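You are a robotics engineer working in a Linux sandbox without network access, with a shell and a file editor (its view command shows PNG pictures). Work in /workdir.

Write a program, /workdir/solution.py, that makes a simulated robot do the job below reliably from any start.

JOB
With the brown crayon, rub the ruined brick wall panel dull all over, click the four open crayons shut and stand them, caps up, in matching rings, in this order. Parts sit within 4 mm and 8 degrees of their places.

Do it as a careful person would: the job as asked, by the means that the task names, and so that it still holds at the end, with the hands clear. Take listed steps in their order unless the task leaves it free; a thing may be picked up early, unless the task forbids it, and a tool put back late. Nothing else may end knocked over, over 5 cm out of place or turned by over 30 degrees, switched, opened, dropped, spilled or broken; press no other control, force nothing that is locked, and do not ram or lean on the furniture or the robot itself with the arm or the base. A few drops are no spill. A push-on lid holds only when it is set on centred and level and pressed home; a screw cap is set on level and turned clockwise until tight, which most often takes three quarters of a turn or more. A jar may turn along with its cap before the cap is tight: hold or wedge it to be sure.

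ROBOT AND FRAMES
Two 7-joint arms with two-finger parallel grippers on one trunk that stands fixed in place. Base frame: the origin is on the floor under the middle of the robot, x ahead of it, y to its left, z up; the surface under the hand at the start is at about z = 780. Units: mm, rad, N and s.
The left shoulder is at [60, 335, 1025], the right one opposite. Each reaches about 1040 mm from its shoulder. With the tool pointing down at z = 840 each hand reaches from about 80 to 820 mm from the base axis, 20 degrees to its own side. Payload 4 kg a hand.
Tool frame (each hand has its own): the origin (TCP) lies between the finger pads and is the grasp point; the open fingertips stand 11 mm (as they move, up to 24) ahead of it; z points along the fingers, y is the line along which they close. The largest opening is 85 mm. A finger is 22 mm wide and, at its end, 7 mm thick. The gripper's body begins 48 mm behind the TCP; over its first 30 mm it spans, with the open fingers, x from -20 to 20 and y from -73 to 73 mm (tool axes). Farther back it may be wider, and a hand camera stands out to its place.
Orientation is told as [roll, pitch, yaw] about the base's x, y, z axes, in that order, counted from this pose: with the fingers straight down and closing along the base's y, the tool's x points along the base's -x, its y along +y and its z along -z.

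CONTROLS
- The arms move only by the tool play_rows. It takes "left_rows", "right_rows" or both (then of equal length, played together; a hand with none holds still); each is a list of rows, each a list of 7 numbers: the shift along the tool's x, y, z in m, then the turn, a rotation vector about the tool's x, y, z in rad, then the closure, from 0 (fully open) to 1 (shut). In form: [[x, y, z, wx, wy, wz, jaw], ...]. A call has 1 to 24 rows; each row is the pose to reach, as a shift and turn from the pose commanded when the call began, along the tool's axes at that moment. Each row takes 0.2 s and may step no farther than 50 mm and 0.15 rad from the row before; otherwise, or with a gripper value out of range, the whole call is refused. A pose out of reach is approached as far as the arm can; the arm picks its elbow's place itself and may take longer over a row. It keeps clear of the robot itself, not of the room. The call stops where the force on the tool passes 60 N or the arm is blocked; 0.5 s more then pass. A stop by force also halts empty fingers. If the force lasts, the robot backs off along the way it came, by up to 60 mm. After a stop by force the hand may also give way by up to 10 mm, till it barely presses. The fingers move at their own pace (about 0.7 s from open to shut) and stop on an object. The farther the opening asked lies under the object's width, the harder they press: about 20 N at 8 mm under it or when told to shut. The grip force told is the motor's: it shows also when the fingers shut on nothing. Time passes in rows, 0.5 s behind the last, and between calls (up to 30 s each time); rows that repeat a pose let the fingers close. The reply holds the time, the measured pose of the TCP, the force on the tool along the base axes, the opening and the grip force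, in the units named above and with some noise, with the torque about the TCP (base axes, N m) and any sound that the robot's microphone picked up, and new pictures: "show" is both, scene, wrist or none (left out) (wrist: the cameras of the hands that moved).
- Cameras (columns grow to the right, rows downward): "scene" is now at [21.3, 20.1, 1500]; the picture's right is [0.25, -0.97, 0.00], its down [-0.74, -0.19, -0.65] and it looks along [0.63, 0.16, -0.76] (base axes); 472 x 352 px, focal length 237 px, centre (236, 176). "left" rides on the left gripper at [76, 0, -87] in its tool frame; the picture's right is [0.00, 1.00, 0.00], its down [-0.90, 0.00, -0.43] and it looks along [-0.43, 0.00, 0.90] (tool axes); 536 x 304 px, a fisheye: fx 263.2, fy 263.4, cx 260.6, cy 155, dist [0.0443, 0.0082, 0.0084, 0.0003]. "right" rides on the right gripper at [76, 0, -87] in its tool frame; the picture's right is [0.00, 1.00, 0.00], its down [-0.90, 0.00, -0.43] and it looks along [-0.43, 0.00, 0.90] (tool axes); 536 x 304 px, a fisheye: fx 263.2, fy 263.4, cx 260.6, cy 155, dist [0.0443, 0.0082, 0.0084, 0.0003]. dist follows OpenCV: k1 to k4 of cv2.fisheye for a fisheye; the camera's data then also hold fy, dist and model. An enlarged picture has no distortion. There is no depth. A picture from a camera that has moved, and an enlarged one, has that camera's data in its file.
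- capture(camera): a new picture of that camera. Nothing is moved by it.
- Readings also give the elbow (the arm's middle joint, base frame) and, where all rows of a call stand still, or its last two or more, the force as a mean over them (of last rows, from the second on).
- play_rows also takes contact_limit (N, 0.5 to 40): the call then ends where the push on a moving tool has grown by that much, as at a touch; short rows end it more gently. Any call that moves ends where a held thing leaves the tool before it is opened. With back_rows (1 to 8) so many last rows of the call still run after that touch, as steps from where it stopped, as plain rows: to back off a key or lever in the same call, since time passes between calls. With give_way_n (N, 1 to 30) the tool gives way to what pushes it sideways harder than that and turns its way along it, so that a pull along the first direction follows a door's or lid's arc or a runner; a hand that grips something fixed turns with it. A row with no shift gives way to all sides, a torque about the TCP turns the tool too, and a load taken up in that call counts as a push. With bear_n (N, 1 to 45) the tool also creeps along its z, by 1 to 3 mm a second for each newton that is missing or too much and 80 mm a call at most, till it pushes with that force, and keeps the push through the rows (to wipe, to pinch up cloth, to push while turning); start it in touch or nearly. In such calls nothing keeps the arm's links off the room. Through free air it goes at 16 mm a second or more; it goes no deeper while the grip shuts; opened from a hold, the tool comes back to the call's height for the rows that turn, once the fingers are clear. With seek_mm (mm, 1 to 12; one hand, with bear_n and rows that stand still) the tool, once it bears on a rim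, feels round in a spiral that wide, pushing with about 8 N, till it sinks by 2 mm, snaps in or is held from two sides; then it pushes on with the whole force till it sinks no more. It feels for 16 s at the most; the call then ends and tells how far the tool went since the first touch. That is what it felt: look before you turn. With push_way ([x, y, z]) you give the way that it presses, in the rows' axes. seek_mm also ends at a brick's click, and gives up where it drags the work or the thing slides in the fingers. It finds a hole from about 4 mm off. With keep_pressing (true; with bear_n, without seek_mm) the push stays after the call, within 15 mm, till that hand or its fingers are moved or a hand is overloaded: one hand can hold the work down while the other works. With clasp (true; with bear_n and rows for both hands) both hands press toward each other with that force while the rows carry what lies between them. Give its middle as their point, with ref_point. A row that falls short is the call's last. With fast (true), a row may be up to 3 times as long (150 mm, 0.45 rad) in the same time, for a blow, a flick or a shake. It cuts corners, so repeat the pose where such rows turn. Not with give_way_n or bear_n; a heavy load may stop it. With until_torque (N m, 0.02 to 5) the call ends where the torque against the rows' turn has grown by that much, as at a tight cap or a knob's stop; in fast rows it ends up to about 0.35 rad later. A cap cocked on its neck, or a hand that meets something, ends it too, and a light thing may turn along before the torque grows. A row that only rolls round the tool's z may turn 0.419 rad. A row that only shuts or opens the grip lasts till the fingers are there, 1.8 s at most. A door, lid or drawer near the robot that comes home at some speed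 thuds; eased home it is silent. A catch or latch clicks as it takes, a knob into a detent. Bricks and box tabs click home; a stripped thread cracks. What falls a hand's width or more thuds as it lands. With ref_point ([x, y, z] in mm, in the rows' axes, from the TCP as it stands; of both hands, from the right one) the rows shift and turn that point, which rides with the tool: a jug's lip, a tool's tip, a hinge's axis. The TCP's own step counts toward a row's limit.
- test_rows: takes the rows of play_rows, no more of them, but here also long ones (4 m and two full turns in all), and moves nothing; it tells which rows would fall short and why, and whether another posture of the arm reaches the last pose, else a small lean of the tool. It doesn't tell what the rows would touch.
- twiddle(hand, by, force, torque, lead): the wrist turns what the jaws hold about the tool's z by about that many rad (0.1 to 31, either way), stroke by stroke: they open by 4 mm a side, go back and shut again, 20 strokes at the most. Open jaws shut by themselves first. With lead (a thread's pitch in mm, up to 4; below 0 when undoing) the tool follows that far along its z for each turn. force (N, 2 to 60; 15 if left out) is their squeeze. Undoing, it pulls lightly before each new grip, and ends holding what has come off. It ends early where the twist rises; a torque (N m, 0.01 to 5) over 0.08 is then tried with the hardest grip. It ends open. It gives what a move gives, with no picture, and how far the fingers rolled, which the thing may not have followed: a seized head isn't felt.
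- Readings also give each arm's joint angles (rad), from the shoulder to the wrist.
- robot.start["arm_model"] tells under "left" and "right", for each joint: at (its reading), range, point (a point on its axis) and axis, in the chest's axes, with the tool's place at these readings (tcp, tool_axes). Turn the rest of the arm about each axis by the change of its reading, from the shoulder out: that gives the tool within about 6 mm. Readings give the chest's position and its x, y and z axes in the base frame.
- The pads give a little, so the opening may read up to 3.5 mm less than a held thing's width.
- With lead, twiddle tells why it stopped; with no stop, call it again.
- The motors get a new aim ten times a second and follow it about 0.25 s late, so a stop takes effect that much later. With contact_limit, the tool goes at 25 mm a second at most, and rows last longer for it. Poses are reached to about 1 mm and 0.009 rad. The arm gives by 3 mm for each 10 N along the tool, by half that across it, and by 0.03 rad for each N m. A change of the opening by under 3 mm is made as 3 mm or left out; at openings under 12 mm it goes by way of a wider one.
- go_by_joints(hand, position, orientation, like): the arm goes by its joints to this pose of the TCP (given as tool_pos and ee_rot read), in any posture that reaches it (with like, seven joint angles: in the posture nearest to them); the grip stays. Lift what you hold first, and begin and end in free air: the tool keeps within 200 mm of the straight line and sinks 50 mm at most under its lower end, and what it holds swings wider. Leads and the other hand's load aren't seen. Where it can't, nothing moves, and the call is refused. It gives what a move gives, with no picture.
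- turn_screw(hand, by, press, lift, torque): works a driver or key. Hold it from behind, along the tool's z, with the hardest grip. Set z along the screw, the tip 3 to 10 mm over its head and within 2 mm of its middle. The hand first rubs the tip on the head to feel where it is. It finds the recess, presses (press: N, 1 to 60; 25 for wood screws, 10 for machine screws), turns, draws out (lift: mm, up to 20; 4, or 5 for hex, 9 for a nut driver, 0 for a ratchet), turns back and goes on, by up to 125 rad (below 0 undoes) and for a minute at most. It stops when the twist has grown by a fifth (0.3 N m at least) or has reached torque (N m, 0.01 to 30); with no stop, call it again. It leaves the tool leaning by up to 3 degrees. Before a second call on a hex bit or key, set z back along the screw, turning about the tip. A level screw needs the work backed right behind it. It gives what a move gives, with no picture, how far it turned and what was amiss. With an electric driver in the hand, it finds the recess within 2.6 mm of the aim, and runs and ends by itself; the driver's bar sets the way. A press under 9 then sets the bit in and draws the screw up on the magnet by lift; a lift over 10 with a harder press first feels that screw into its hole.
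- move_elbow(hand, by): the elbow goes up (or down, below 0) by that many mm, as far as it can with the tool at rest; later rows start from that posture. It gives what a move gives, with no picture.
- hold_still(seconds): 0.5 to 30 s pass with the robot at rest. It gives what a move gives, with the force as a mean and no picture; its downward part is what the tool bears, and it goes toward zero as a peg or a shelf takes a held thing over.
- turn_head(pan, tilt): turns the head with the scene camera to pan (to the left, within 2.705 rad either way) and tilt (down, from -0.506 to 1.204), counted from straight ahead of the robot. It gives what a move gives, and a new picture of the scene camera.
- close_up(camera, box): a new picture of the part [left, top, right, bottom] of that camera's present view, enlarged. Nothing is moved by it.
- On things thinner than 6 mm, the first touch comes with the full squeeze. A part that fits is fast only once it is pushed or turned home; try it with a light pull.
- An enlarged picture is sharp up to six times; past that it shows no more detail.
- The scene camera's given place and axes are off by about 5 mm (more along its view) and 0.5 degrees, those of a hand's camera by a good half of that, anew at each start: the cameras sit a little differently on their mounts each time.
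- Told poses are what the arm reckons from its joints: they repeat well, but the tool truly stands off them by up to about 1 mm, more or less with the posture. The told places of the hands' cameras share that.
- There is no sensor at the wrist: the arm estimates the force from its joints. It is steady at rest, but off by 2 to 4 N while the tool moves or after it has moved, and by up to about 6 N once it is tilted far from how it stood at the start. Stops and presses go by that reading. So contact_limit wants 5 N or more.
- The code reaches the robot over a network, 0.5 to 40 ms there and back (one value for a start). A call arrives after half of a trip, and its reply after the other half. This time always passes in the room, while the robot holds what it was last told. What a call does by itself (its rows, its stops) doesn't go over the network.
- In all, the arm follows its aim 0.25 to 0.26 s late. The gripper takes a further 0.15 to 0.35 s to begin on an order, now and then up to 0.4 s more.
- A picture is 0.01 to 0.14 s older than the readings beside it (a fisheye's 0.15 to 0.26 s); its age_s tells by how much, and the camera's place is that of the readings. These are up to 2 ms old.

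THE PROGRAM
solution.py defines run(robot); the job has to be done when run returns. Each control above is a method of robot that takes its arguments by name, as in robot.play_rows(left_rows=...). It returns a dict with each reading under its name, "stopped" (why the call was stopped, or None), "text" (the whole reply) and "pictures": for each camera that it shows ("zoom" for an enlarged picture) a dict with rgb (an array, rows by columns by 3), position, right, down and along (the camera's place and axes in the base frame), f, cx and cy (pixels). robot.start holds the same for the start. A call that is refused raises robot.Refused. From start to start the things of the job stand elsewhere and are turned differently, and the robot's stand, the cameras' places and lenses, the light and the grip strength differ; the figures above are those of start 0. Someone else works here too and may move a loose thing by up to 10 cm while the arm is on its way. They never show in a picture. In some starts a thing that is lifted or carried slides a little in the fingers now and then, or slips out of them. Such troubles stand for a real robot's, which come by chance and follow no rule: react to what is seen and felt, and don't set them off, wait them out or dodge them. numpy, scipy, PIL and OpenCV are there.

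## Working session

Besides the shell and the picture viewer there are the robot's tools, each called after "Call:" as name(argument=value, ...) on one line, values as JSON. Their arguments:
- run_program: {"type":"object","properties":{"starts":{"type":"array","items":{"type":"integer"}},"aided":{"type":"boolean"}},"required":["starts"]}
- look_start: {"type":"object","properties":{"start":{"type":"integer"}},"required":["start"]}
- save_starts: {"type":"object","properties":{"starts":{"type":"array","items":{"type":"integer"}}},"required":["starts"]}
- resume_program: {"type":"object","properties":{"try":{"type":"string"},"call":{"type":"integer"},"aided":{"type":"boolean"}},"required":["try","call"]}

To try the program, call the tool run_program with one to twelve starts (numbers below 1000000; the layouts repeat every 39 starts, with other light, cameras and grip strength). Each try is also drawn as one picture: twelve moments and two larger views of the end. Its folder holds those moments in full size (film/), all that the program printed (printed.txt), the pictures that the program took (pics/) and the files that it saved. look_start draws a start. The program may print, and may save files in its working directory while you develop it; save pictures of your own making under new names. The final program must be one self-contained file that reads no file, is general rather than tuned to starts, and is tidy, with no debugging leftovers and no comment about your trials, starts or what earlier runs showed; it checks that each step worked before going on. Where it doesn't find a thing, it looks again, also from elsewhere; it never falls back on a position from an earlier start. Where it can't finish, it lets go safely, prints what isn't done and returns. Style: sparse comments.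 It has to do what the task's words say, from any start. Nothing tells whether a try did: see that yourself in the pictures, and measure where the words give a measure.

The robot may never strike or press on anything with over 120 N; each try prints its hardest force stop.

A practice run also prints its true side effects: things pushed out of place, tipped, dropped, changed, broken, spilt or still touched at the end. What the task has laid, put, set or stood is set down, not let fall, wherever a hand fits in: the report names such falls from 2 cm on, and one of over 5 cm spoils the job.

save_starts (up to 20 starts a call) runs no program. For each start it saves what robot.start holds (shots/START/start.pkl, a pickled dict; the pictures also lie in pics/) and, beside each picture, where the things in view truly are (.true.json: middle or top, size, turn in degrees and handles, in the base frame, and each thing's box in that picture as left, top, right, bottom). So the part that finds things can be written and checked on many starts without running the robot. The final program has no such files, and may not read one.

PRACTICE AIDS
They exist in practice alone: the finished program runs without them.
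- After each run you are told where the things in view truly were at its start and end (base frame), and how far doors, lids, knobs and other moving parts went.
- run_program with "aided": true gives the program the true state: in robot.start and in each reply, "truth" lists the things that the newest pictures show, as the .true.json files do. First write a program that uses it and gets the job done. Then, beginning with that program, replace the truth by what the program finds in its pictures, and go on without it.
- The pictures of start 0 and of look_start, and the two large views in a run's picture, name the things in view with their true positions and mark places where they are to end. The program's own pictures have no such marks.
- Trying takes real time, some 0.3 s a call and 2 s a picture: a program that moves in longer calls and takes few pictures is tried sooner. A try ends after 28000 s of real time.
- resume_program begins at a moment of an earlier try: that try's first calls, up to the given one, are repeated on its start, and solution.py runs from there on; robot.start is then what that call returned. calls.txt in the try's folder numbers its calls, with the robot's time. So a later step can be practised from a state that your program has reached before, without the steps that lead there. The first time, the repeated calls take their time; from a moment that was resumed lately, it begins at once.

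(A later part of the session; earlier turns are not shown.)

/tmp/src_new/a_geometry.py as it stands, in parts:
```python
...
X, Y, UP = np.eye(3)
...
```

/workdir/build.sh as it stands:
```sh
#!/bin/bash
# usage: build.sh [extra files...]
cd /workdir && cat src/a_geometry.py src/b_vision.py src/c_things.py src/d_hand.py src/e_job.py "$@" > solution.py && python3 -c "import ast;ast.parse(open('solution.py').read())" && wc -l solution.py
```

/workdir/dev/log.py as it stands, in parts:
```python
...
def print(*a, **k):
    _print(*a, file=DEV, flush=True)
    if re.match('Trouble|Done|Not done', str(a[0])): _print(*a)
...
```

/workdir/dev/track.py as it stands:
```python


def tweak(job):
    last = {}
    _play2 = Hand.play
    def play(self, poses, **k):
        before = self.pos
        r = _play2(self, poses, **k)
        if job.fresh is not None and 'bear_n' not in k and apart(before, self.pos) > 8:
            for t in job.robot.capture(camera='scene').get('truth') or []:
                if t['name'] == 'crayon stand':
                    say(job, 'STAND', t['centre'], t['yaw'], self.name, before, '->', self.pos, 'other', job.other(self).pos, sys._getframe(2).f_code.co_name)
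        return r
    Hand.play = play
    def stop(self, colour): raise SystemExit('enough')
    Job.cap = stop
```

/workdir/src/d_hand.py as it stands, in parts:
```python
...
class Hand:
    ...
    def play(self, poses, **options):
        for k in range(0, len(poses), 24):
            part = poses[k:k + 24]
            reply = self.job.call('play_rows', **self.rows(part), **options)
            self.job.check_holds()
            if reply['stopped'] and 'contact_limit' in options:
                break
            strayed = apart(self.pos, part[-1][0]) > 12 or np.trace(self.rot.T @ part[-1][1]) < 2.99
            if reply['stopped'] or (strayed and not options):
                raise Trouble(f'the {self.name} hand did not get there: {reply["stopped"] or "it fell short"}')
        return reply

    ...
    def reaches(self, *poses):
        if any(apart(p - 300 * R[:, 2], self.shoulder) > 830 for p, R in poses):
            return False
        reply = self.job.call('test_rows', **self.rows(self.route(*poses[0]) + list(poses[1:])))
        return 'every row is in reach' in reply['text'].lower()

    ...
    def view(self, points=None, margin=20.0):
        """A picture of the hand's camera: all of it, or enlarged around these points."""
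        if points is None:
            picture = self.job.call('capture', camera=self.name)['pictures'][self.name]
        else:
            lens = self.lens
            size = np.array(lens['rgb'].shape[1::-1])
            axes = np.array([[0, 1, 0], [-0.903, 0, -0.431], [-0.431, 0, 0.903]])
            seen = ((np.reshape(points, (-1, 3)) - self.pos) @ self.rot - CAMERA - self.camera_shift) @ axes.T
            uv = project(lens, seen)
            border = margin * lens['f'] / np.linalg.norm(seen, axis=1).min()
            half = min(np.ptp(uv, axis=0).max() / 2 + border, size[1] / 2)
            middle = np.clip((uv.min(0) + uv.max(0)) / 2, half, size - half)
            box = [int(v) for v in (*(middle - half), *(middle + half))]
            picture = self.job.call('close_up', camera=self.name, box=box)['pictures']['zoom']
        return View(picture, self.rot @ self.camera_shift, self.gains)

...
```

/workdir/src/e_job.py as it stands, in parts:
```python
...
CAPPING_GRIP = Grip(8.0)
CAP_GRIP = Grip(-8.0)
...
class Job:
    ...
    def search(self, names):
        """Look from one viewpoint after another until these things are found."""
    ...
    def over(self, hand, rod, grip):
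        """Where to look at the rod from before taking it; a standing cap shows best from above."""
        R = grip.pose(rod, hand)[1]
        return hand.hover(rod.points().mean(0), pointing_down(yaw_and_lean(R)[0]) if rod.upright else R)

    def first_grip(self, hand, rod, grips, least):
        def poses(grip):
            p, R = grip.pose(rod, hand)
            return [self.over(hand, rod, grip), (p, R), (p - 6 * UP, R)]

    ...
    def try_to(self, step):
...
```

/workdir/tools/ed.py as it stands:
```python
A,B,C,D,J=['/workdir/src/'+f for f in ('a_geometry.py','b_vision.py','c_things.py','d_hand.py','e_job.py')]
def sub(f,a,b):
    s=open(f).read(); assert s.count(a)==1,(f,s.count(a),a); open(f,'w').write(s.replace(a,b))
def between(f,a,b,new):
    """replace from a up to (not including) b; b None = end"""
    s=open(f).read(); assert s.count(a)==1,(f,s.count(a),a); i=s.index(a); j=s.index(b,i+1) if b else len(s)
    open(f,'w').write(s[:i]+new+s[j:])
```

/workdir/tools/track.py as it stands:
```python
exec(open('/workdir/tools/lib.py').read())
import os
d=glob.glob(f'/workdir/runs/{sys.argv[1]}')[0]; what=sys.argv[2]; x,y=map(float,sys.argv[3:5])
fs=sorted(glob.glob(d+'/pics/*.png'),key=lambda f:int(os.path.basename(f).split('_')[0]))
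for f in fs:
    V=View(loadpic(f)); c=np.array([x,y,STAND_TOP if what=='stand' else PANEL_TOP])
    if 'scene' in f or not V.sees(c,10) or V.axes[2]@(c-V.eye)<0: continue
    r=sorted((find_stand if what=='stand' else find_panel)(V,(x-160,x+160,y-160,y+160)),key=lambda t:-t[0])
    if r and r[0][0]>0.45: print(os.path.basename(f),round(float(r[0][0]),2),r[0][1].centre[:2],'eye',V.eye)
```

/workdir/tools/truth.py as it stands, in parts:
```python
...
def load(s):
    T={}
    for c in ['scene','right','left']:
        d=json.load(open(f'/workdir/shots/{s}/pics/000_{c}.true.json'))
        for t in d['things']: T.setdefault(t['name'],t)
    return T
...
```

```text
truly, at the end (base frame, mm): brown crayon middle [686.0, 120.0, 856.0], turned 8.0 degrees; ruined brick wall panel middle [713.0, -95.0, 790.0], turned -104.0 degrees; crayon stand middle [711.0, 146.0, 810.0], turned -90.0 degrees; red crayon middle [686.0, 171.0, 856.0], turned 97.0 degrees; green crayon middle [736.0, 171.0, 856.0], turned 95.0 degrees; yellow crayon middle [736.0, 121.0, 856.0], turned 66.0 degrees; red crayon cap middle [686.0, 171.0, 911.0], turned -105.0 degrees; brown crayon cap middle [686.0, 120.0, 911.0], turned 51.0 degrees; green crayon cap middle [736.0, 171.0, 911.0], turned -105.0 degrees; yellow crayon cap middle [736.0, 122.0, 911.0], turned -106.0 degrees; wet paste panel middle [570.0, -375.0, 782.0], turned -96.0 degrees; glazed brick panel middle [575.0, 280.0, 782.0], turned -85.0 degrees; blank grey board middle [565.0, 430.0, 781.0], turned -93.0 degrees; blank grey board middle [655.0, 435.0, 781.0], turned -86.0 degrees; backing board middle [670.0, 295.0, 781.0], turned -94.0 degrees; red crayon stick middle [686.0, 171.0, 895.0], slid to 14.0 (shut 0.0, open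 28.0)
truly, parts that move: green crayon stick slides from 0 (shut) to 28 (open) mm: 14 at the start, 14 to 14 on the way, 14 at the end; green crayon twist knob turns from 0 (shut) to 1260 (open) degrees: 630 at the start, 630 to 630 on the way, 630 at the end; red crayon stick slides from 0 (shut) to 28 (open) mm: 14 at the start, 14 to 14 on the way, 14 at the end; red crayon twist knob turns from 0 (shut) to 1260 (open) degrees: 630 at the start, 630 to 630 on the way, 630 at the end; brown crayon twist knob turns from 0 (shut) to 1260 (open) degrees: 1260 at the start, 1250.1 to 1260 on the way, 1250.1 at the end; brown crayon stick slides from 0 (shut) to 28 (open) mm: 28 at the start, 27.8 to 28 on the way, 27.8 at the end; yellow crayon twist knob turns from 0 (shut) to 1260 (open) degrees: 630 at the start, 630 to 630 on the way, 630 at the end; yellow crayon stick slides from 0 (shut) to 28 (open) mm: 14 at the start, 14 to 14 on the way, 14 at the end
Done.

start 156006: the program ran to its end; ended at 1834 s after 976 calls; force stops 0; side effects: none; picture: runs/049_start156006/film.png
truly, at the start (base frame, mm): brown crayon middle [580.0, -103.0, 794.0], turned -128.0 degrees; ruined brick wall panel middle [714.0, -45.0, 790.0], turned -104.0 degrees; crayon stand middle [710.0, 195.0, 810.0], turned -90.0 degrees; red crayon middle [605.0, 165.0, 794.0], turned 0.0 degrees; green crayon middle [550.0, 165.0, 794.0], turned 0.0 degrees; yellow crayon middle [825.0, -170.0, 794.0], turned 0.0 degrees; red crayon cap middle [680.0, 90.0, 794.0], turned 90.0 degrees; brown crayon cap middle [680.0, -190.0, 806.0], turned -90.0 degrees; green crayon cap middle [565.0, 40.0, 794.0], turned 90.0 degrees; yellow crayon cap middle [750.0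, -160.0, 794.0], turned 90.0 degrees; brown crayon twist knob middle [547.0, -144.0, 794.0], turned to 1260.0 degrees (shut 0.0, open 1260.0); wet paste panel middle [570.0, -325.0, 782.0], turned -96.0 degrees; brown crayon stick middle [613.0, -62.0, 794.0], slid to 28.0 (shut 0.0, open 28.0); green crayon stick middle [550.0, 126.0, 794.0], slid to 14.0 (shut 0.0, open 28.0); green crayon twist knob middle [550.0, 217.0, 794.0], turned to 630.0 degrees (shut 0.0, open 1260.0); red crayon stick middle [605.0, 126.0, 794.0], slid to 14.0 (shut 0.0, open 28.0)
truly, at the end (base frame, mm): brown crayon middle [659.0, 157.0, 856.0], turned 11.0 degrees; ruined brick wall panel middle [713.0, -46.0, 790.0], turned -104.0 degrees; crayon stand middle [683.0, 182.0, 810.0], turned -87.0 degrees; red crayon middle [657.0, 207.0, 856.0], turned 33.0 degrees; green crayon middle [707.0, 208.0, 856.0], turned 94.0 degrees; yellow crayon middle [709.0, 159.0, 856.0], turned 95.0 degrees; red crayon cap middle [657.0, 207.0, 911.0], turned -106.0 degrees; brown crayon cap middle [659.0, 157.0, 911.0], turned 46.0 degrees; green crayon cap middle [707.0, 208.0, 911.0], turned -107.0 degrees; yellow crayon cap middle [709.0, 159.0, 911.0], turned -105.0 degrees; wet paste panel middle [570.0, -325.0, 782.0], turned -96.0 degrees; red crayon stick middle [657.0, 207.0, 895.0], slid to 14.0 (shut 0.0, open 28.0); glazed brick panel middle [575.0, 330.0, 782.0], turned -85.0 degrees; heat tool middle [649.0, -524.0, 807.0], turned -102.0 degrees; blank grey board middle [565.0, 480.0, 781.0], turned -93.0 degrees; red crayon twist knob middle [657.0, 207.0, 803.0], turned to 630.0 degrees (shut 0.0, open 1260.0)
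truly, parts that move: brown crayon twist knob turns from 0 (shut) to 1260 (open) degrees: 1260 at the start, 1251.5 to 1260 on the way, 1251.5 at the end; brown crayon stick slides from 0 (shut) to 28 (open) mm: 28 at the start, 27.8 to 28 on the way, 27.8 at the end; green crayon stick slides from 0 (shut) to 28 (open) mm: 14 at the start, 14 to 14 on the way, 14 at the end; green crayon twist knob turns from 0 (shut) to 1260 (open) degrees: 630 at the start, 630 to 630 on the way, 630 at the end; red crayon stick slides from 0 (shut) to 28 (open) mm: 14 at the start, 14 to 14 on the way, 14 at the end; heat tool switch slides from 0 (shut) to 14 (open) mm: 0 at the start, 0 to 0 on the way, 0 at the end; red crayon twist knob turns from 0 (shut) to 1260 (open) degrees: 630 at the start, 630 to 630 on the way, 630 at the end; yellow crayon twist knob turns from 0 (shut) to 1260 (open) degrees: 630 at the start, 630 to 630 on the way, 630 at the end
Trouble: the right hand did not get there: it fell short.
Trouble: the right hand did not get there: it fell short.
Trouble: the right hand did not get there: it fell short.
Trouble: the fingers did not get round the red crayon.
Done.

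start 195021: the program ran to its end; ended at 1612 s after 816 calls; force stops 0; side effects: none; picture: runs/049_start195021/film.png
truly, at the start (base frame, mm): brown crayon middle [530.0, -203.0, 794.0], turned -128.0 degrees; ruined brick wall panel middle [664.0, -145.0, 790.0], turned -104.0 degrees; crayon stand middle [660.0, 95.0, 810.0], turned -90.0 degrees; red crayon middle [555.0, 65.0, 794.0], turned 0.0 degrees; green crayon middle [500.0, 65.0, 794.0], turned 0.0 degrees; yellow crayon middle [775.0, -270.0, 794.0], turned 0.0 degrees; red crayon cap middle [630.0, -10.0, 794.0], turned 90.0 degrees; brown crayon cap middle [630.0, -290.0, 806.0], turned -90.0 degrees; green crayon cap middle [515.0, -60.0, 794.0], turned 90.0 degrees; yellow crayon cap middle [700.0, -260.0, 794.0], turned 90.0 degrees; wet paste panel middle [520.0, -425.0, 782.0], turned -96.0 degrees; brown crayon twist knob middle [497.0, -244.0, 794.0], turned to 1260.0 degrees (shut 0.0, open 1260.0); green crayon stick middle [500.0, 26.0, 794.0], slid to 14.0 (shut 0.0, open 28.0); green crayon twist knob middle [500.0, 117.0, 794.0], turned to 630.0 degrees (shut 0.0, open 1260.0); red crayon stick middle [555.0, 26.0, 794.0], slid to 14.0 (shut 0.0, open 28.0); heat tool switch middle [596.0, -641.0, 840.0], slid to 0.0 (shut 0.0, open 14.0)
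truly, at the end (base frame, mm): brown crayon middle [635.0, 70.0, 856.0], turned 8.0 degrees; ruined brick wall panel middle [609.0, -160.0, 790.0], turned -104.0 degrees; crayon stand middle [660.0, 95.0, 810.0], turned -90.0 degrees; red crayon middle [634.0, 119.0, 856.0], turned 96.0 degrees; green crayon middle [685.0, 119.0, 856.0], turned 94.0 degrees; yellow crayon middle [685.0, 70.0, 856.0], turned 94.0 degrees; red crayon cap middle [634.0, 119.0, 911.0], turned -104.0 degrees; brown crayon cap middle [635.0, 70.0, 911.0], turned 50.0 degrees; green crayon cap middle [685.0, 119.0, 911.0], turned -106.0 degrees; yellow crayon cap middle [685.0, 70.0, 911.0], turned -107.0 degrees; wet paste panel middle [520.0, -425.0, 782.0], turned -96.0 degrees; blank grey board middle [515.0, 380.0, 781.0], turned -93.0 degrees; glazed brick panel middle [525.0, 230.0, 782.0], turned -85.0 degrees; paste spreader middle [525.0, 500.0, 784.0], turned -12.0 degrees; blank grey board middle [605.0, 385.0, 781.0], turned -86.0 degrees; red crayon stick middle [634.0, 119.0, 895.0], slid to 14.0 (shut 0.0, open 28.0)
truly, parts that move: brown crayon twist knob turns from 0 (shut) to 1260 (open) degrees: 1260 at the start, 1250.4 to 1260 on the way, 1250.4 at the end; green crayon stick slides from 0 (shut) to 28 (open) mm: 14 at the start, 14 to 14 on the way, 14 at the end; green crayon twist knob turns from 0 (shut) to 1260 (open) degrees: 630 at the start, 630 to 630 on the way, 630 at the end; red crayon stick slides from 0 (shut) to 28 (open) mm: 14 at the start, 14 to 14 on the way, 14 at the end; heat tool switch slides from 0 (shut) to 14 (open) mm: 0 at the start, 0 to 0 on the way, 0 at the end; brown crayon stick slides from 0 (shut) to 28 (open) mm: 28 at the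 start, 27.8 to 28 on the way, 27.8 at the end; red crayon twist knob turns from 0 (shut) to 1260 (open) degrees: 630 at the start, 630 to 630 on the way, 630 at the end; white crayon twist knob turns from 0 (shut) to 1260 (open) degrees: 630 at the start, 630 to 630 on the way, 630 at the end
Done.

start 234018: the program ran to its end; ended at 1613 s after 804 calls; force stops 0; side effects: none; picture: runs/049_start234018/film.png
truly, at the start (base frame, mm): brown crayon middle [579.0, -154.0, 794.0], turned -128.0 degrees; ruined brick wall panel middle [713.0, -95.0, 790.0], turned -104.0 degrees; crayon stand middle [710.0, 145.0, 810.0], turned -90.0 degrees; red crayon middle [605.0, 115.0, 794.0], turned 0.0 degrees; green crayon middle [550.0, 115.0, 794.0], turned 0.0 degrees; yellow crayon middle [825.0, -220.0, 794.0], turned 0.0 degrees; red crayon cap middle [680.0, 40.0, 794.0], turned 90.0 degrees; brown crayon cap middle [680.0, -240.0, 806.0], turned -90.0 degrees; green crayon cap middle [565.0, -10.0, 794.0], turned 90.0 degrees; yellow crayon cap middle [750.0, -210.0, 794.0], turned 90.0 degrees; brown crayon twist knob middle [547.0, -194.0, 794.0], turned to 1260.0 degrees (shut 0.0, open 1260.0); wet paste panel middle [570.0, -375.0, 782.0], turned -96.0 degrees; brown crayon stick middle [613.0, -112.0, 794.0], slid to 28.0 (shut 0.0, open 28.0); green crayon stick middle [550.0, 76.0, 794.0], slid to 14.0 (shut 0.0, open 28.0); green crayon twist knob middle [550.0, 167.0, 794.0], turned to 630.0 degrees (shut 0.0, open 1260.0); heat tool switch middle [645.0, -591.0, 840.0], slid to 0.0 (shut 0.0, open 14.0)
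truly, at the end (base frame, mm): brown crayon middle [685.0, 121.0, 856.0], turned 10.0 degrees; ruined brick wall panel middle [627.0, -131.0, 790.0], turned -105.0 degrees; crayon stand middle [711.0, 145.0, 810.0], turned -90.0 degrees; red crayon middle [685.0, 170.0, 856.0], turned 95.0 degrees; green crayon middle [736.0, 171.0, 856.0], turned 94.0 degrees; yellow crayon middle [736.0, 120.0, 856.0], turned 93.0 degrees; red crayon cap middle [685.0, 170.0, 911.0], turned -106.0 degrees; brown crayon cap middle [685.0, 121.0, 911.0], turned 49.0 degrees; green crayon cap middle [735.0, 171.0, 911.0], turned -106.0 degrees; yellow crayon cap middle [736.0, 121.0, 911.0], turned -106.0 degrees; wet paste panel middle [570.0, -375.0, 782.0], turned -96.0 degrees; glazed brick panel middle [575.0, 280.0, 782.0], turned -85.0 degrees; blank grey board middle [565.0, 430.0, 781.0], turned -93.0 degrees; blank grey board middle [655.0, 435.0, 781.0], turned -86.0 degrees; backing board middle [670.0, 295.0, 781.0], turned -94.0 degrees; red crayon stick middle [685.0, 170.0, 895.0], slid to 14.0 (shut 0.0, open 28.0)
truly, parts that move: brown crayon twist knob turns from 0 (shut) to 1260 (open) degrees: 1260 at the start, 1255.3 to 1260 on the way, 1255.3 at the end; brown crayon stick slides from 0 (shut) to 28 (open) mm: 28 at the start, 27.9 to 28 on the way, 27.9 at the end; green crayon stick slides from 0 (shut) to 28 (open) mm: 14 at the start, 14 to 14 on the way, 14 at the end; green crayon twist knob turns from 0 (shut) to 1260 (open) degrees: 630 at the start, 630 to 630 on the way, 630 at the end; heat tool switch slides from 0 (shut) to 14 (open) mm: 0 at the start, 0 to 0 on the way, 0 at the end; red crayon stick slides from 0 (shut) to 28 (open) mm: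 14 at the start, 14 to 14 on the way, 14 at the end; red crayon twist knob turns from 0 (shut) to 1260 (open) degrees: 630 at the start, 630 to 630 on the way, 630 at the end; yellow crayon twist knob turns from 0 (shut) to 1260 (open) degrees: 630 at the start, 630 to 630 on the way, 630 at the end
Done.

start 273002: the program ran to its end; ended at 1607 s after 833 calls; force stops 0; side effects: none; picture: runs/049_start273002/film.png
truly, at the start (base frame, mm): brown crayon middle [579.0, -204.0, 794.0], turned -128.0 degrees; ruined brick wall panel middle [713.0, -145.0, 790.0], turned -104.0 degrees; crayon stand middle [710.0, 95.0, 810.0], turned -90.0 degrees; red crayon middle [605.0, 65.0, 794.0], turned 0.0 degrees; green crayon middle [550.0, 65.0, 794.0], turned 0.0 degrees; yellow crayon middle [825.0, -270.0, 794.0], turned 0.0 degrees; red crayon cap middle [680.0, -10.0, 794.0], turned 90.0 degrees; brown crayon cap middle [680.0, -290.0, 806.0], turned -90.0 degrees; green crayon cap middle [565.0, -60.0, 794.0], turned 90.0 degrees; yellow crayon cap middle [750.0, -260.0, 794.0], turned 90.0 degrees; brown crayon twist knob middle [547.0, -244.0, 794.0], turned to 1260.0 degrees (shut 0.0, open 1260.0); green crayon twist knob middle [550.0, 117.0, 794.0], turned to 630.0 degrees (shut 0.0, open 1260.0); green crayon stick middle [550.0, 26.0, 794.0], slid to 14.0 (shut 0.0, open 28.0); red crayon twist knob middle [605.0, 117.0, 794.0], turned to 630.0 degrees (shut 0.0, open 1260.0); brown crayon stick middle [613.0, -162.0, 794.0], slid to 28.0 (shut 0.0, open 28.0); glazed brick panel middle [575.0, 230.0, 782.0], turned -85.0 degrees
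truly, at the end (base frame, mm): brown crayon middle [685.0, 70.0, 856.0], turned 2.0 degrees; ruined brick wall panel middle [713.0, -144.0, 790.0], turned -104.0 degrees; crayon stand middle [711.0, 95.0, 810.0], turned -90.0 degrees; red crayon middle [685.0, 119.0, 856.0], turned 97.0 degrees; green crayon middle [736.0, 120.0, 856.0], turned 96.0 degrees; yellow crayon middle [735.0, 70.0, 856.0], turned 95.0 degrees; red crayon cap middle [685.0, 119.0, 911.0], turned -104.0 degrees; brown crayon cap middle [685.0, 70.0, 911.0], turned 53.0 degrees; green crayon cap middle [736.0, 120.0, 911.0], turned -102.0 degrees; yellow crayon cap middle [735.0, 70.0, 911.0], turned -105.0 degrees; blank grey board middle [565.0, 380.0, 781.0], turned -93.0 degrees; wet paste panel middle [570.0, -425.0, 782.0], turned -96.0 degrees; glazed brick panel middle [575.0, 230.0, 782.0], turned -85.0 degrees; blank grey board middle [655.0, 385.0, 781.0], turned -86.0 degrees; backing board middle [670.0, 245.0, 781.0], turned -94.0 degrees; red crayon stick middle [685.0, 119.0, 895.0], slid to 14.0 (shut 0.0, open 28.0)
truly, parts that move: brown crayon twist knob turns from 0 (shut) to 1260 (open) degrees: 1260 at the start, 1244.4 to 1260 on the way, 1244.4 at the end; green crayon twist knob turns from 0 (shut) to 1260 (open) degrees: 630 at the start, 630 to 630 on the way, 630 at the end; green crayon stick slides from 0 (shut) to 28 (open) mm: 14 at the start, 14 to 14 on the way, 14 at the end; red crayon twist knob turns from 0 (shut) to 1260 (open) degrees: 630 at the start, 630 to 630 on the way, 630 at the end; brown crayon stick slides from 0 (shut) to 28 (open) mm: 28 at the start, 27.6 to 28 on the way, 27.7 at the end; red crayon stick slides from 0 (shut) to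 28 (open) mm: 14 at the start, 14 to 14 on the way, 14 at the end; white crayon twist knob turns from 0 (shut) to 1260 (open) degrees: 630 at the start, 630 to 630 on the way, 630 at the end; yellow crayon twist knob turns from 0 (shut) to 1260 (open) degrees: 630 at the start, 630 to 630 on the way, 630 at the end
Done.

start 312033: the program ran to its end; ended at 1578 s after 803 calls; force stops 0; side effects: none; picture: runs/049_start312033/film.png
truly, at the start (base frame, mm): brown crayon middle [529.0, -104.0, 794.0], turned -128.0 degrees; ruined brick wall panel middle [664.0, -45.0, 790.0], turned -104.0 degrees; crayon stand middle [660.0, 195.0, 810.0], turned -90.0 degrees; red crayon middle [555.0, 165.0, 794.0], turned 0.0 degrees; green crayon middle [500.0, 165.0, 794.0], turned 0.0 degrees; yellow crayon middle [775.0, -170.0, 794.0], turned 0.0 degrees; red crayon cap middle [630.0, 90.0, 794.0], turned 90.0 degrees; brown crayon cap middle [630.0, -190.0, 806.0], turned -90.0 degrees; green crayon cap middle [515.0, 40.0, 794.0], turned 90.0 degrees; yellow crayon cap middle [700.0, -160.0, 794.0], turned 90.0 degrees; green crayon stick middle [500.0, 126.0, 794.0], slid to 14.0 (shut 0.0, open 28.0); red crayon stick middle [555.0, 126.0, 794.0], slid to 14.0 (shut 0.0, open 28.0); green crayon twist knob middle [500.0, 217.0, 794.0], turned to 630.0 degrees (shut 0.0, open 1260.0); red crayon twist knob middle [555.0, 217.0, 794.0], turned to 630.0 degrees (shut 0.0, open 1260.0); brown crayon twist knob middle [497.0, -144.0, 794.0], turned to 1260.0 degrees (shut 0.0, open 1260.0); brown crayon stick middle [563.0, -62.0, 794.0], slid to 28.0 (shut 0.0, open 28.0)
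truly, at the end (base frame, mm): brown crayon middle [635.0, 169.0, 856.0], turned 11.0 degrees; ruined brick wall panel middle [600.0, -25.0, 790.0], turned -104.0 degrees; crayon stand middle [660.0, 195.0, 810.0], turned -90.0 degrees; red crayon middle [635.0, 219.0, 856.0], turned 94.0 degrees; green crayon middle [685.0, 220.0, 856.0], turned 93.0 degrees; yellow crayon middle [685.0, 169.0, 856.0], turned 61.0 degrees; red crayon cap middle [635.0, 219.0, 911.0], turned -106.0 degrees; brown crayon cap middle [635.0, 169.0, 911.0], turned 47.0 degrees; green crayon cap middle [685.0, 220.0, 911.0], turned -108.0 degrees; yellow crayon cap middle [685.0, 169.0, 911.0], turned -105.0 degrees; wet paste panel middle [520.0, -325.0, 782.0], turned -96.0 degrees; red crayon stick middle [635.0, 219.0, 895.0], slid to 14.0 (shut 0.0, open 28.0); heat tool middle [599.0, -524.0, 807.0], turned -102.0 degrees; glazed brick panel middle [525.0, 330.0, 782.0], turned -85.0 degrees; brown crayon stick middle [635.0, 169.0, 908.0], slid to 27.4 (shut 0.0, open 28.0); blank grey board middle [515.0, 480.0, 781.0], turned -93.0 degrees
truly, parts that move: green crayon stick slides from 0 (shut) to 28 (open) mm: 14 at the start, 14 to 14 on the way, 14 at the end; red crayon stick slides from 0 (shut) to 28 (open) mm: 14 at the start, 14 to 14 on the way, 14 at the end; green crayon twist knob turns from 0 (shut) to 1260 (open) degrees: 630 at the start, 630 to 630 on the way, 630 at the end; red crayon twist knob turns from 0 (shut) to 1260 (open) degrees: 630 at the start, 630 to 630 on the way, 630 at the end; brown crayon twist knob turns from 0 (shut) to 1260 (open) degrees: 1260 at the start, 1233 to 1260 on the way, 1233 at the end; brown crayon stick slides from 0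 (shut) to 28 (open) mm: 28 at the start, 27.4 to 28 on the way, 27.4 at the end; heat tool switch slides from 0 (shut) to 14 (open) mm: 0 at the start, 0 to 0 on the way, 0 at the end; yellow crayon twist knob turns from 0 (shut) to 1260 (open) degrees: 630 at the start, 629.9 to 630 on the way, 629.9 at the end
Done.
```

```bash
cd /workdir; python3 tools/panels.py 049; d=runs/049_start156006; awk 'NR>=300 && NR<=560' $d/calls.txt | awk '{printf "%s:%s:%s ", $1,$2,$4} END{print ""}' | sed 's/play_rows/p/g; s/close_up/Z/g; s/capture/C/g; s/test_rows/t/g'
```

```text
049_start117005 ['054_zoom.png', '366_zoom.png'] [710.35 -94.19 793.  ] [709.84 -95.09 793.  ] redness drop min/median 0.058 0.105
049_start156006 ['046_zoom.png', '359_zoom.png'] [713.32 -39.78 793.  ] [713.21 -40.45 793.  ] redness drop min/median 0.069 0.129
049_start195021 ['066_zoom.png', '375_zoom.png'] [ 661.33 -143.52  793.  ] [ 660.67 -144.54  793.  ] redness drop min/median 0.01 0.065
049_start234018 ['058_zoom.png', '370_zoom.png'] [719.14 -88.76 793.  ] [719.05 -89.39 793.  ] redness drop min/median 0.064 0.111
049_start273002 ['063_zoom.png', '374_zoom.png'] [ 714.41 -148.04  793.  ] [ 714.51 -146.7   793.  ] redness drop min/median 0.042 0.093
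049_start312033 ['047_zoom.png', '360_zoom.png'] [663.8  -46.22 793.  ] [663.48 -46.82 793.  ] redness drop min/median 0.026 0.107
049_start58512 ['063_zoom.png', '372_zoom.png'] [ 663.06 -144.11  793.  ] [ 662.43 -145.68  793.  ] redness drop min/median 0.038 0.088
049_start66303 ['060_zoom.png', '370_zoom.png'] [665.82 -97.74 793.  ] [666.05 -97.4  793.  ] redness drop min/median 0.027 0.091
049_start74115 ['360_zoom.png', '360_zoom.png'] [665.25 -44.61 793.  ] [665.25 -44.61 793.  ] redness drop min/median 0.0 0.0
049_start81901 ['049_zoom.png', '364_zoom.png'] [657.92   8.18 793.  ] [597.97  18.39 793.  ] redness drop min/median 0.023 0.088
049_start89708 ['048_zoom.png', '360_zoom.png'] [659.09  51.55 793.  ] [659.31  51.73 793.  ] redness drop min/median 0.039 0.094
049_start97510 ['064_zoom.png', '374_zoom.png'] [ 714.57 -143.03  793.  ] [ 714.38 -143.83  793.  ] redness drop min/median 0.045 0.098
300:802.6:p 301:803.6:p 302:804.7:p 303:806.0:p 304:807.1:p 305:811.9:p 306:817.6:p 307:818.5:p 308:818.5:C 309:818.6:Z 310:823.4:p 311:823.4:t 312:823.5:t 313:823.5:t 314:828.2:p 315:829.2:p 316:829.2:Z 317:830.9:p 318:832.8:p 319:835.1:p 320:836.0:p 321:838.1:p 322:839.6:p 323:841.0:p 324:845.9:p 325:845.9:t 326:846.0:t 327:851.3:p 328:852.2:p 329:852.2:Z 330:854.7:p 331:855.8:p 332:857.9:p 333:858.8:p 334:859.8:p 335:861.9:p 336:862.8:p 337:864.1:p 338:865.4:p 339:870.8:p 340:875.9:p 341:877.0:p 342:877.0:Z 343:877.5:Z 344:878.7:p 345:879.8:p 346:880.8:p 347:881.7:p 348:881.7:Z 349:881.7:Z 350:884.9:p 351:885.8:p 352:886.7:p 353:886.7:Z 354:886.8:Z 355:888.0:p 356:889.0:p 357:889.9:p 358:891.8:p 359:893.1:p 360:894.7:p 361:896.0:p 362:897.3:p 363:898.7:p 364:901.8:p 365:906.5:p 366:906.6:t 367:911.9:p 368:914.4:p 369:914.5:Z 370:915.9:p 371:917.4:p 372:918.3:p 373:919.7:p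 374:920.8:p 375:921.9:p 376:927.2:p 377:930.4:p 378:930.5:t 379:930.5:t 380:930.5:t 381:930.6:t 382:930.6:t 383:930.6:t 384:936.8:p 385:937.7:p 386:937.7:Z 387:941.0:p 388:942.1:p 389:943.2:p 390:944.3:p 391:949.5:p 392:955.1:p 393:956.0:p 394:956.0:C 395:956.4:Z 396:961.4:p 397:961.5:t 398:961.5:t 399:961.6:t 400:961.6:t 401:961.6:t 402:961.6:t 403:967.7:p 404:968.6:p 405:968.6:Z 406:971.8:p 407:972.9:p 408:974.2:p 409:975.1:p 410:980.4:p 411:985.2:p 412:986.1:p 413:986.1:C 414:986.5:Z 415:991.5:p 416:991.6:t 417:991.6:t 418:991.6:t 419:991.7:t 420:991.7:t 421:991.7:t 422:997.6:p 423:998.5:p 424:998.5:Z 425:1001.8:p 426:1003.3:p 427:1005.8:p 428:1006.9:p 429:1007.8:p 430:1008.9:p 431:1010.9:p 432:1012.0:p 433:1013.1:p 434:1014.0:p 435:1015.6:p 436:1017.2:p 437:1017.2:t 438:1017.2:t 439:1017.2:t 440:1017.3:t 441:1017.3:t 442:1017.3:t 443:1018.1:p 444:1019.2:p 445:1020.4:p 446:1020.4:t 447:1025.8:p 448:1025.8:Z 449:1027.1:p 450:1028.6:p 451:1029.5:p 452:1030.8:p 453:1032.1:p 454:1033.3:p 455:1038.6:p 456:1040.1:p 457:1044.9:p 458:1045.8:p 459:1045.8:C 460:1046.2:Z 461:1046.5:t 462:1051.3:p 463:1051.3:t 464:1051.4:t 465:1051.4:t 466:1057.2:p 467:1058.2:p 468:1058.2:Z 469:1059.9:p 470:1061.0:p 471:1063.3:p 472:1064.2:p 473:1066.4:p 474:1067.3:p 475:1068.7:p 476:1070.0:p 477:1070.0:t 478:1075.3:p 479:1075.3:Z 480:1076.4:p 481:1078.0:p 482:1078.9:p 483:1080.3:p 484:1081.6:p 485:1082.7:p 486:1082.7:t 487:1088.1:p 488:1091.2:p 489:1092.1:p 490:1092.1:Z 491:1093.8:p 492:1094.9:p 493:1097.2:p 494:1098.2:p 495:1100.3:p 496:1101.2:p 497:1102.7:p 498:1104.1:p 499:1109.0:p 500:1109.0:t 501:1109.0:t 502:1113.8:p 503:1114.7:p 504:1114.7:Z 505:1116.9:p 506:1118.0:p 507:1120.4:p 508:1121.3:p 509:1122.2:p 510:1123.1:p 511:1125.3:p 512:1126.2:p 513:1127.5:p 514:1128.8:p 515:1134.2:p 516:1137.3:p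 517:1138.4:p 518:1138.5:Z 519:1138.9:Z 520:1140.1:p 521:1141.2:p 522:1142.1:p 523:1143.0:p 524:1143.0:Z 525:1143.1:Z 526:1146.4:p 527:1147.4:p 528:1148.3:p 529:1148.3:Z 530:1148.3:Z 531:1149.6:p 532:1150.5:p 533:1151.4:p 534:1152.7:p 535:1154.1:p 536:1155.9:p 537:1157.9:p 538:1159.4:p 539:1160.3:p 540:1161.2:p 541:1162.2:p 542:1162.2:Z 543:1162.2:Z 544:1165.7:p 545:1166.6:p 546:1166.6:Z 547:1166.7:Z 548:1168.0:p 549:1168.0:Z 550:1168.0:Z 551:1169.3:p 552:1170.2:p 553:1171.1:p 554:1172.4:p 555:1173.5:p 556:1175.4:p 557:1176.9:p 558:1178.2:p 559:1179.6:p 560:1182.7:p 
```

View /workdir/view/a.png

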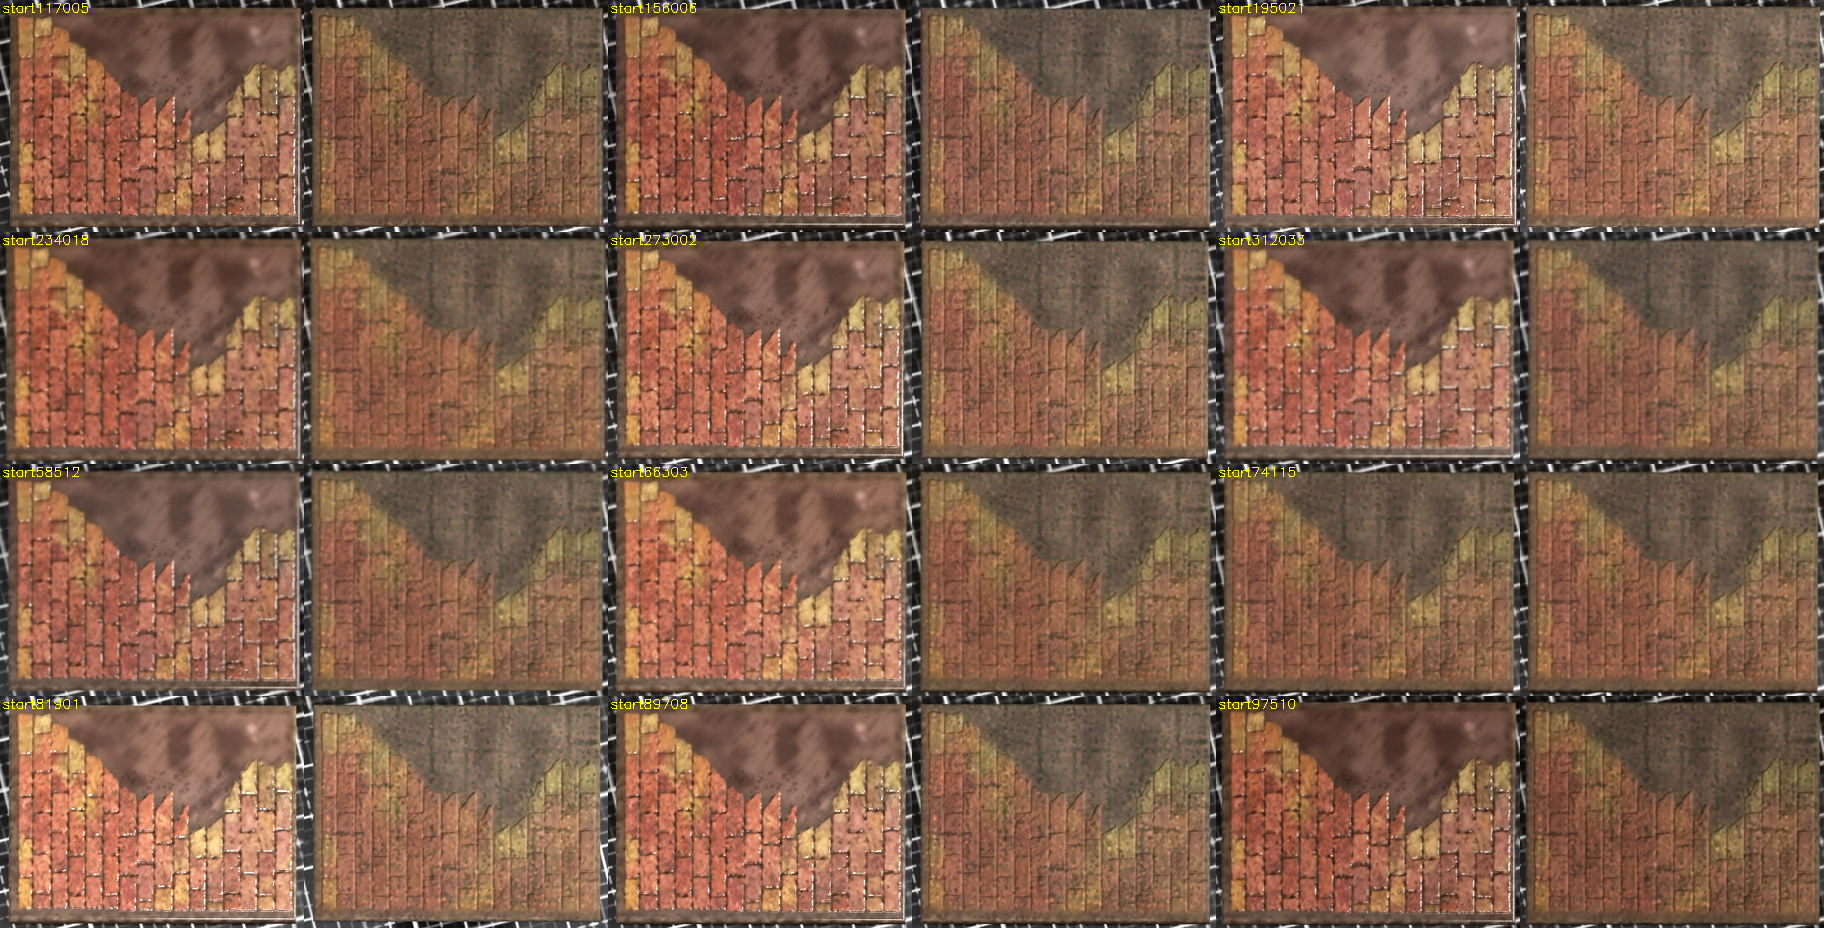

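```bash
cd /workdir; (for a in "195021 660 -145" "234018 710 -95" "312033 660 -45" "81901 660 5"; do set -- $a; (timeout 550 python3 tools/track.py 049_start$1 panel $2 $3 > view/tr_$1.txt &) ; done; timeout 550 python3 tools/track.py 049_start156006 stand 710 195 > view/tr_156006.txt); sleep 45; for s in 195021 234018 312033 81901 156006; do echo == $s; python3 - $s <<'E'
import sys,re
L=open(f'/workdir/view/tr_{sys.argv[1]}.txt').read().splitlines()
P=[list(map(float,re.search(r'\[(.*?)\]',l).group(1).split())) for l in L]
for i in range(1,len(L)):
    if max(abs(a-b) for a,b in zip(P[i],P[i-1]))>18: print(L[i-1]); print(L[i]); print()
print('last',L[-1])
E
done 2>&1 | head -70
```

```text
== 195021
last 375_zoom.png 0.94 [ 660.62 -144.57] eye [ 594.4 -192.9 1157.4]
== 234018
last 370_zoom.png 0.67 [718.93 -89.44] eye [ 594.2 -193.7 1157.9]
== 312033
last 360_zoom.png 0.94 [663.2  -46.64] eye [ 513.2  -20.6 1157.8]
== 81901
195_zoom.png 0.72 [664.22   4.4 ] eye [531.1  -3.9 873.1]
231_zoom.png 0.92 [603.8   15.42] eye [ 616.   -92.  1019.5]

last 364_zoom.png 1.0 [597.97  18.4 ] eye [ 513.6   20.9 1157.5]
== 156006
515_zoom.png 1.0 [708.28 195.15] eye [ 594.4  192.7 1157.3]
789_left.png 1.0 [680.2  182.01] eye [ 594.5  194.7 1157.4]

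990_zoom.png 0.67 [685.09 189.8 ] eye [ 579.7  -25.3 1034.4]
1024_zoom.png 0.53 [675.8  232.61] eye [527.  149.2 948.1]

1024_zoom.png 0.53 [675.8  232.61] eye [527.  149.2 948.1]
1025_zoom.png 0.77 [684.72 190.37] eye [ 582.7  -75.1 1034.3]

1025_zoom.png 0.77 [684.72 190.37] eye [ 582.7  -75.1 1034.3]
1029_zoom.png 0.6 [676.83 233.16] eye [526.5 142.  939.5]

1029_zoom.png 0.6 [676.83 233.16] eye [526.5 142.  939.5]
1030_zoom.png 0.74 [685.05 190.53] eye [ 582.7  -75.1 1034.3]

last 1037_zoom.png 0.71 [684.95 190.45] eye [ 582.7  -75.1 1034.2]
```

```bash
cd /workdir; python3 - <<'E'
import json,glob,os
d='runs/049_start156006/pics'
fs=sorted(glob.glob(d+'/*.json'),key=lambda f:int(os.path.basename(f).split('_')[0]))
for f in fs:
    n=int(os.path.basename(f).split('_')[0])
    if 440<n<570:
        j=json.load(open(f)); print(os.path.basename(f), j.get('position'))
E
```

```text
447_left.json [594.6, 193.5, 1156.6]
448_zoom.json [594.7, 193.5, 1156.5]
458_zoom.json [794.1, -97.4, 976.9]
467_left.json [594.0, 194.1, 1157.5]
468_zoom.json [594.0, 194.1, 1157.5]
478_zoom.json [792.0, -95.7, 978.8]
502_zoom.json [446.9, -130.5, 924.4]
514_left.json [594.4, 192.7, 1157.4]
515_zoom.json [594.4, 192.7, 1157.3]
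523_zoom.json [750.9, -87.9, 980.6]
534_zoom.json [445.1, -178.6, 921.0]
546_zoom.json [299.8, -180.1, 975.2]
560_zoom.json [302.7, -130.5, 975.6]
```

```bash
cd /workdir; python3 - <<'E'
exec(open('/workdir/tools/ed.py').read())
sub(J, "return [self.over(hand, rod, grip), (p, R), (p - 6 * UP, R)]", "return [self.over(hand, rod, grip), (p + 90 * UP, R), (p, R), (p - 6 * UP, R)]")
E
cat > dev/far.py <<'E'


def tweak(job):
    """Only the far picks."""
    def work():
        job.try_to(job.survey)
        job.try_to(partial(job.bring_within_reach, job.left, 'yellow crayon', CAPPING_GRIP))
        for name in ('brown cap', 'yellow cap', 'red cap'):
            job.try_to(partial(job.fetch, job.right, name, CAP_GRIP))
            job.try_to(partial(job.lay, job.right, job.right))
    job.work = work
E
./build.sh dev/log.py dev/far.py
```

```text
1806 solution.py
```

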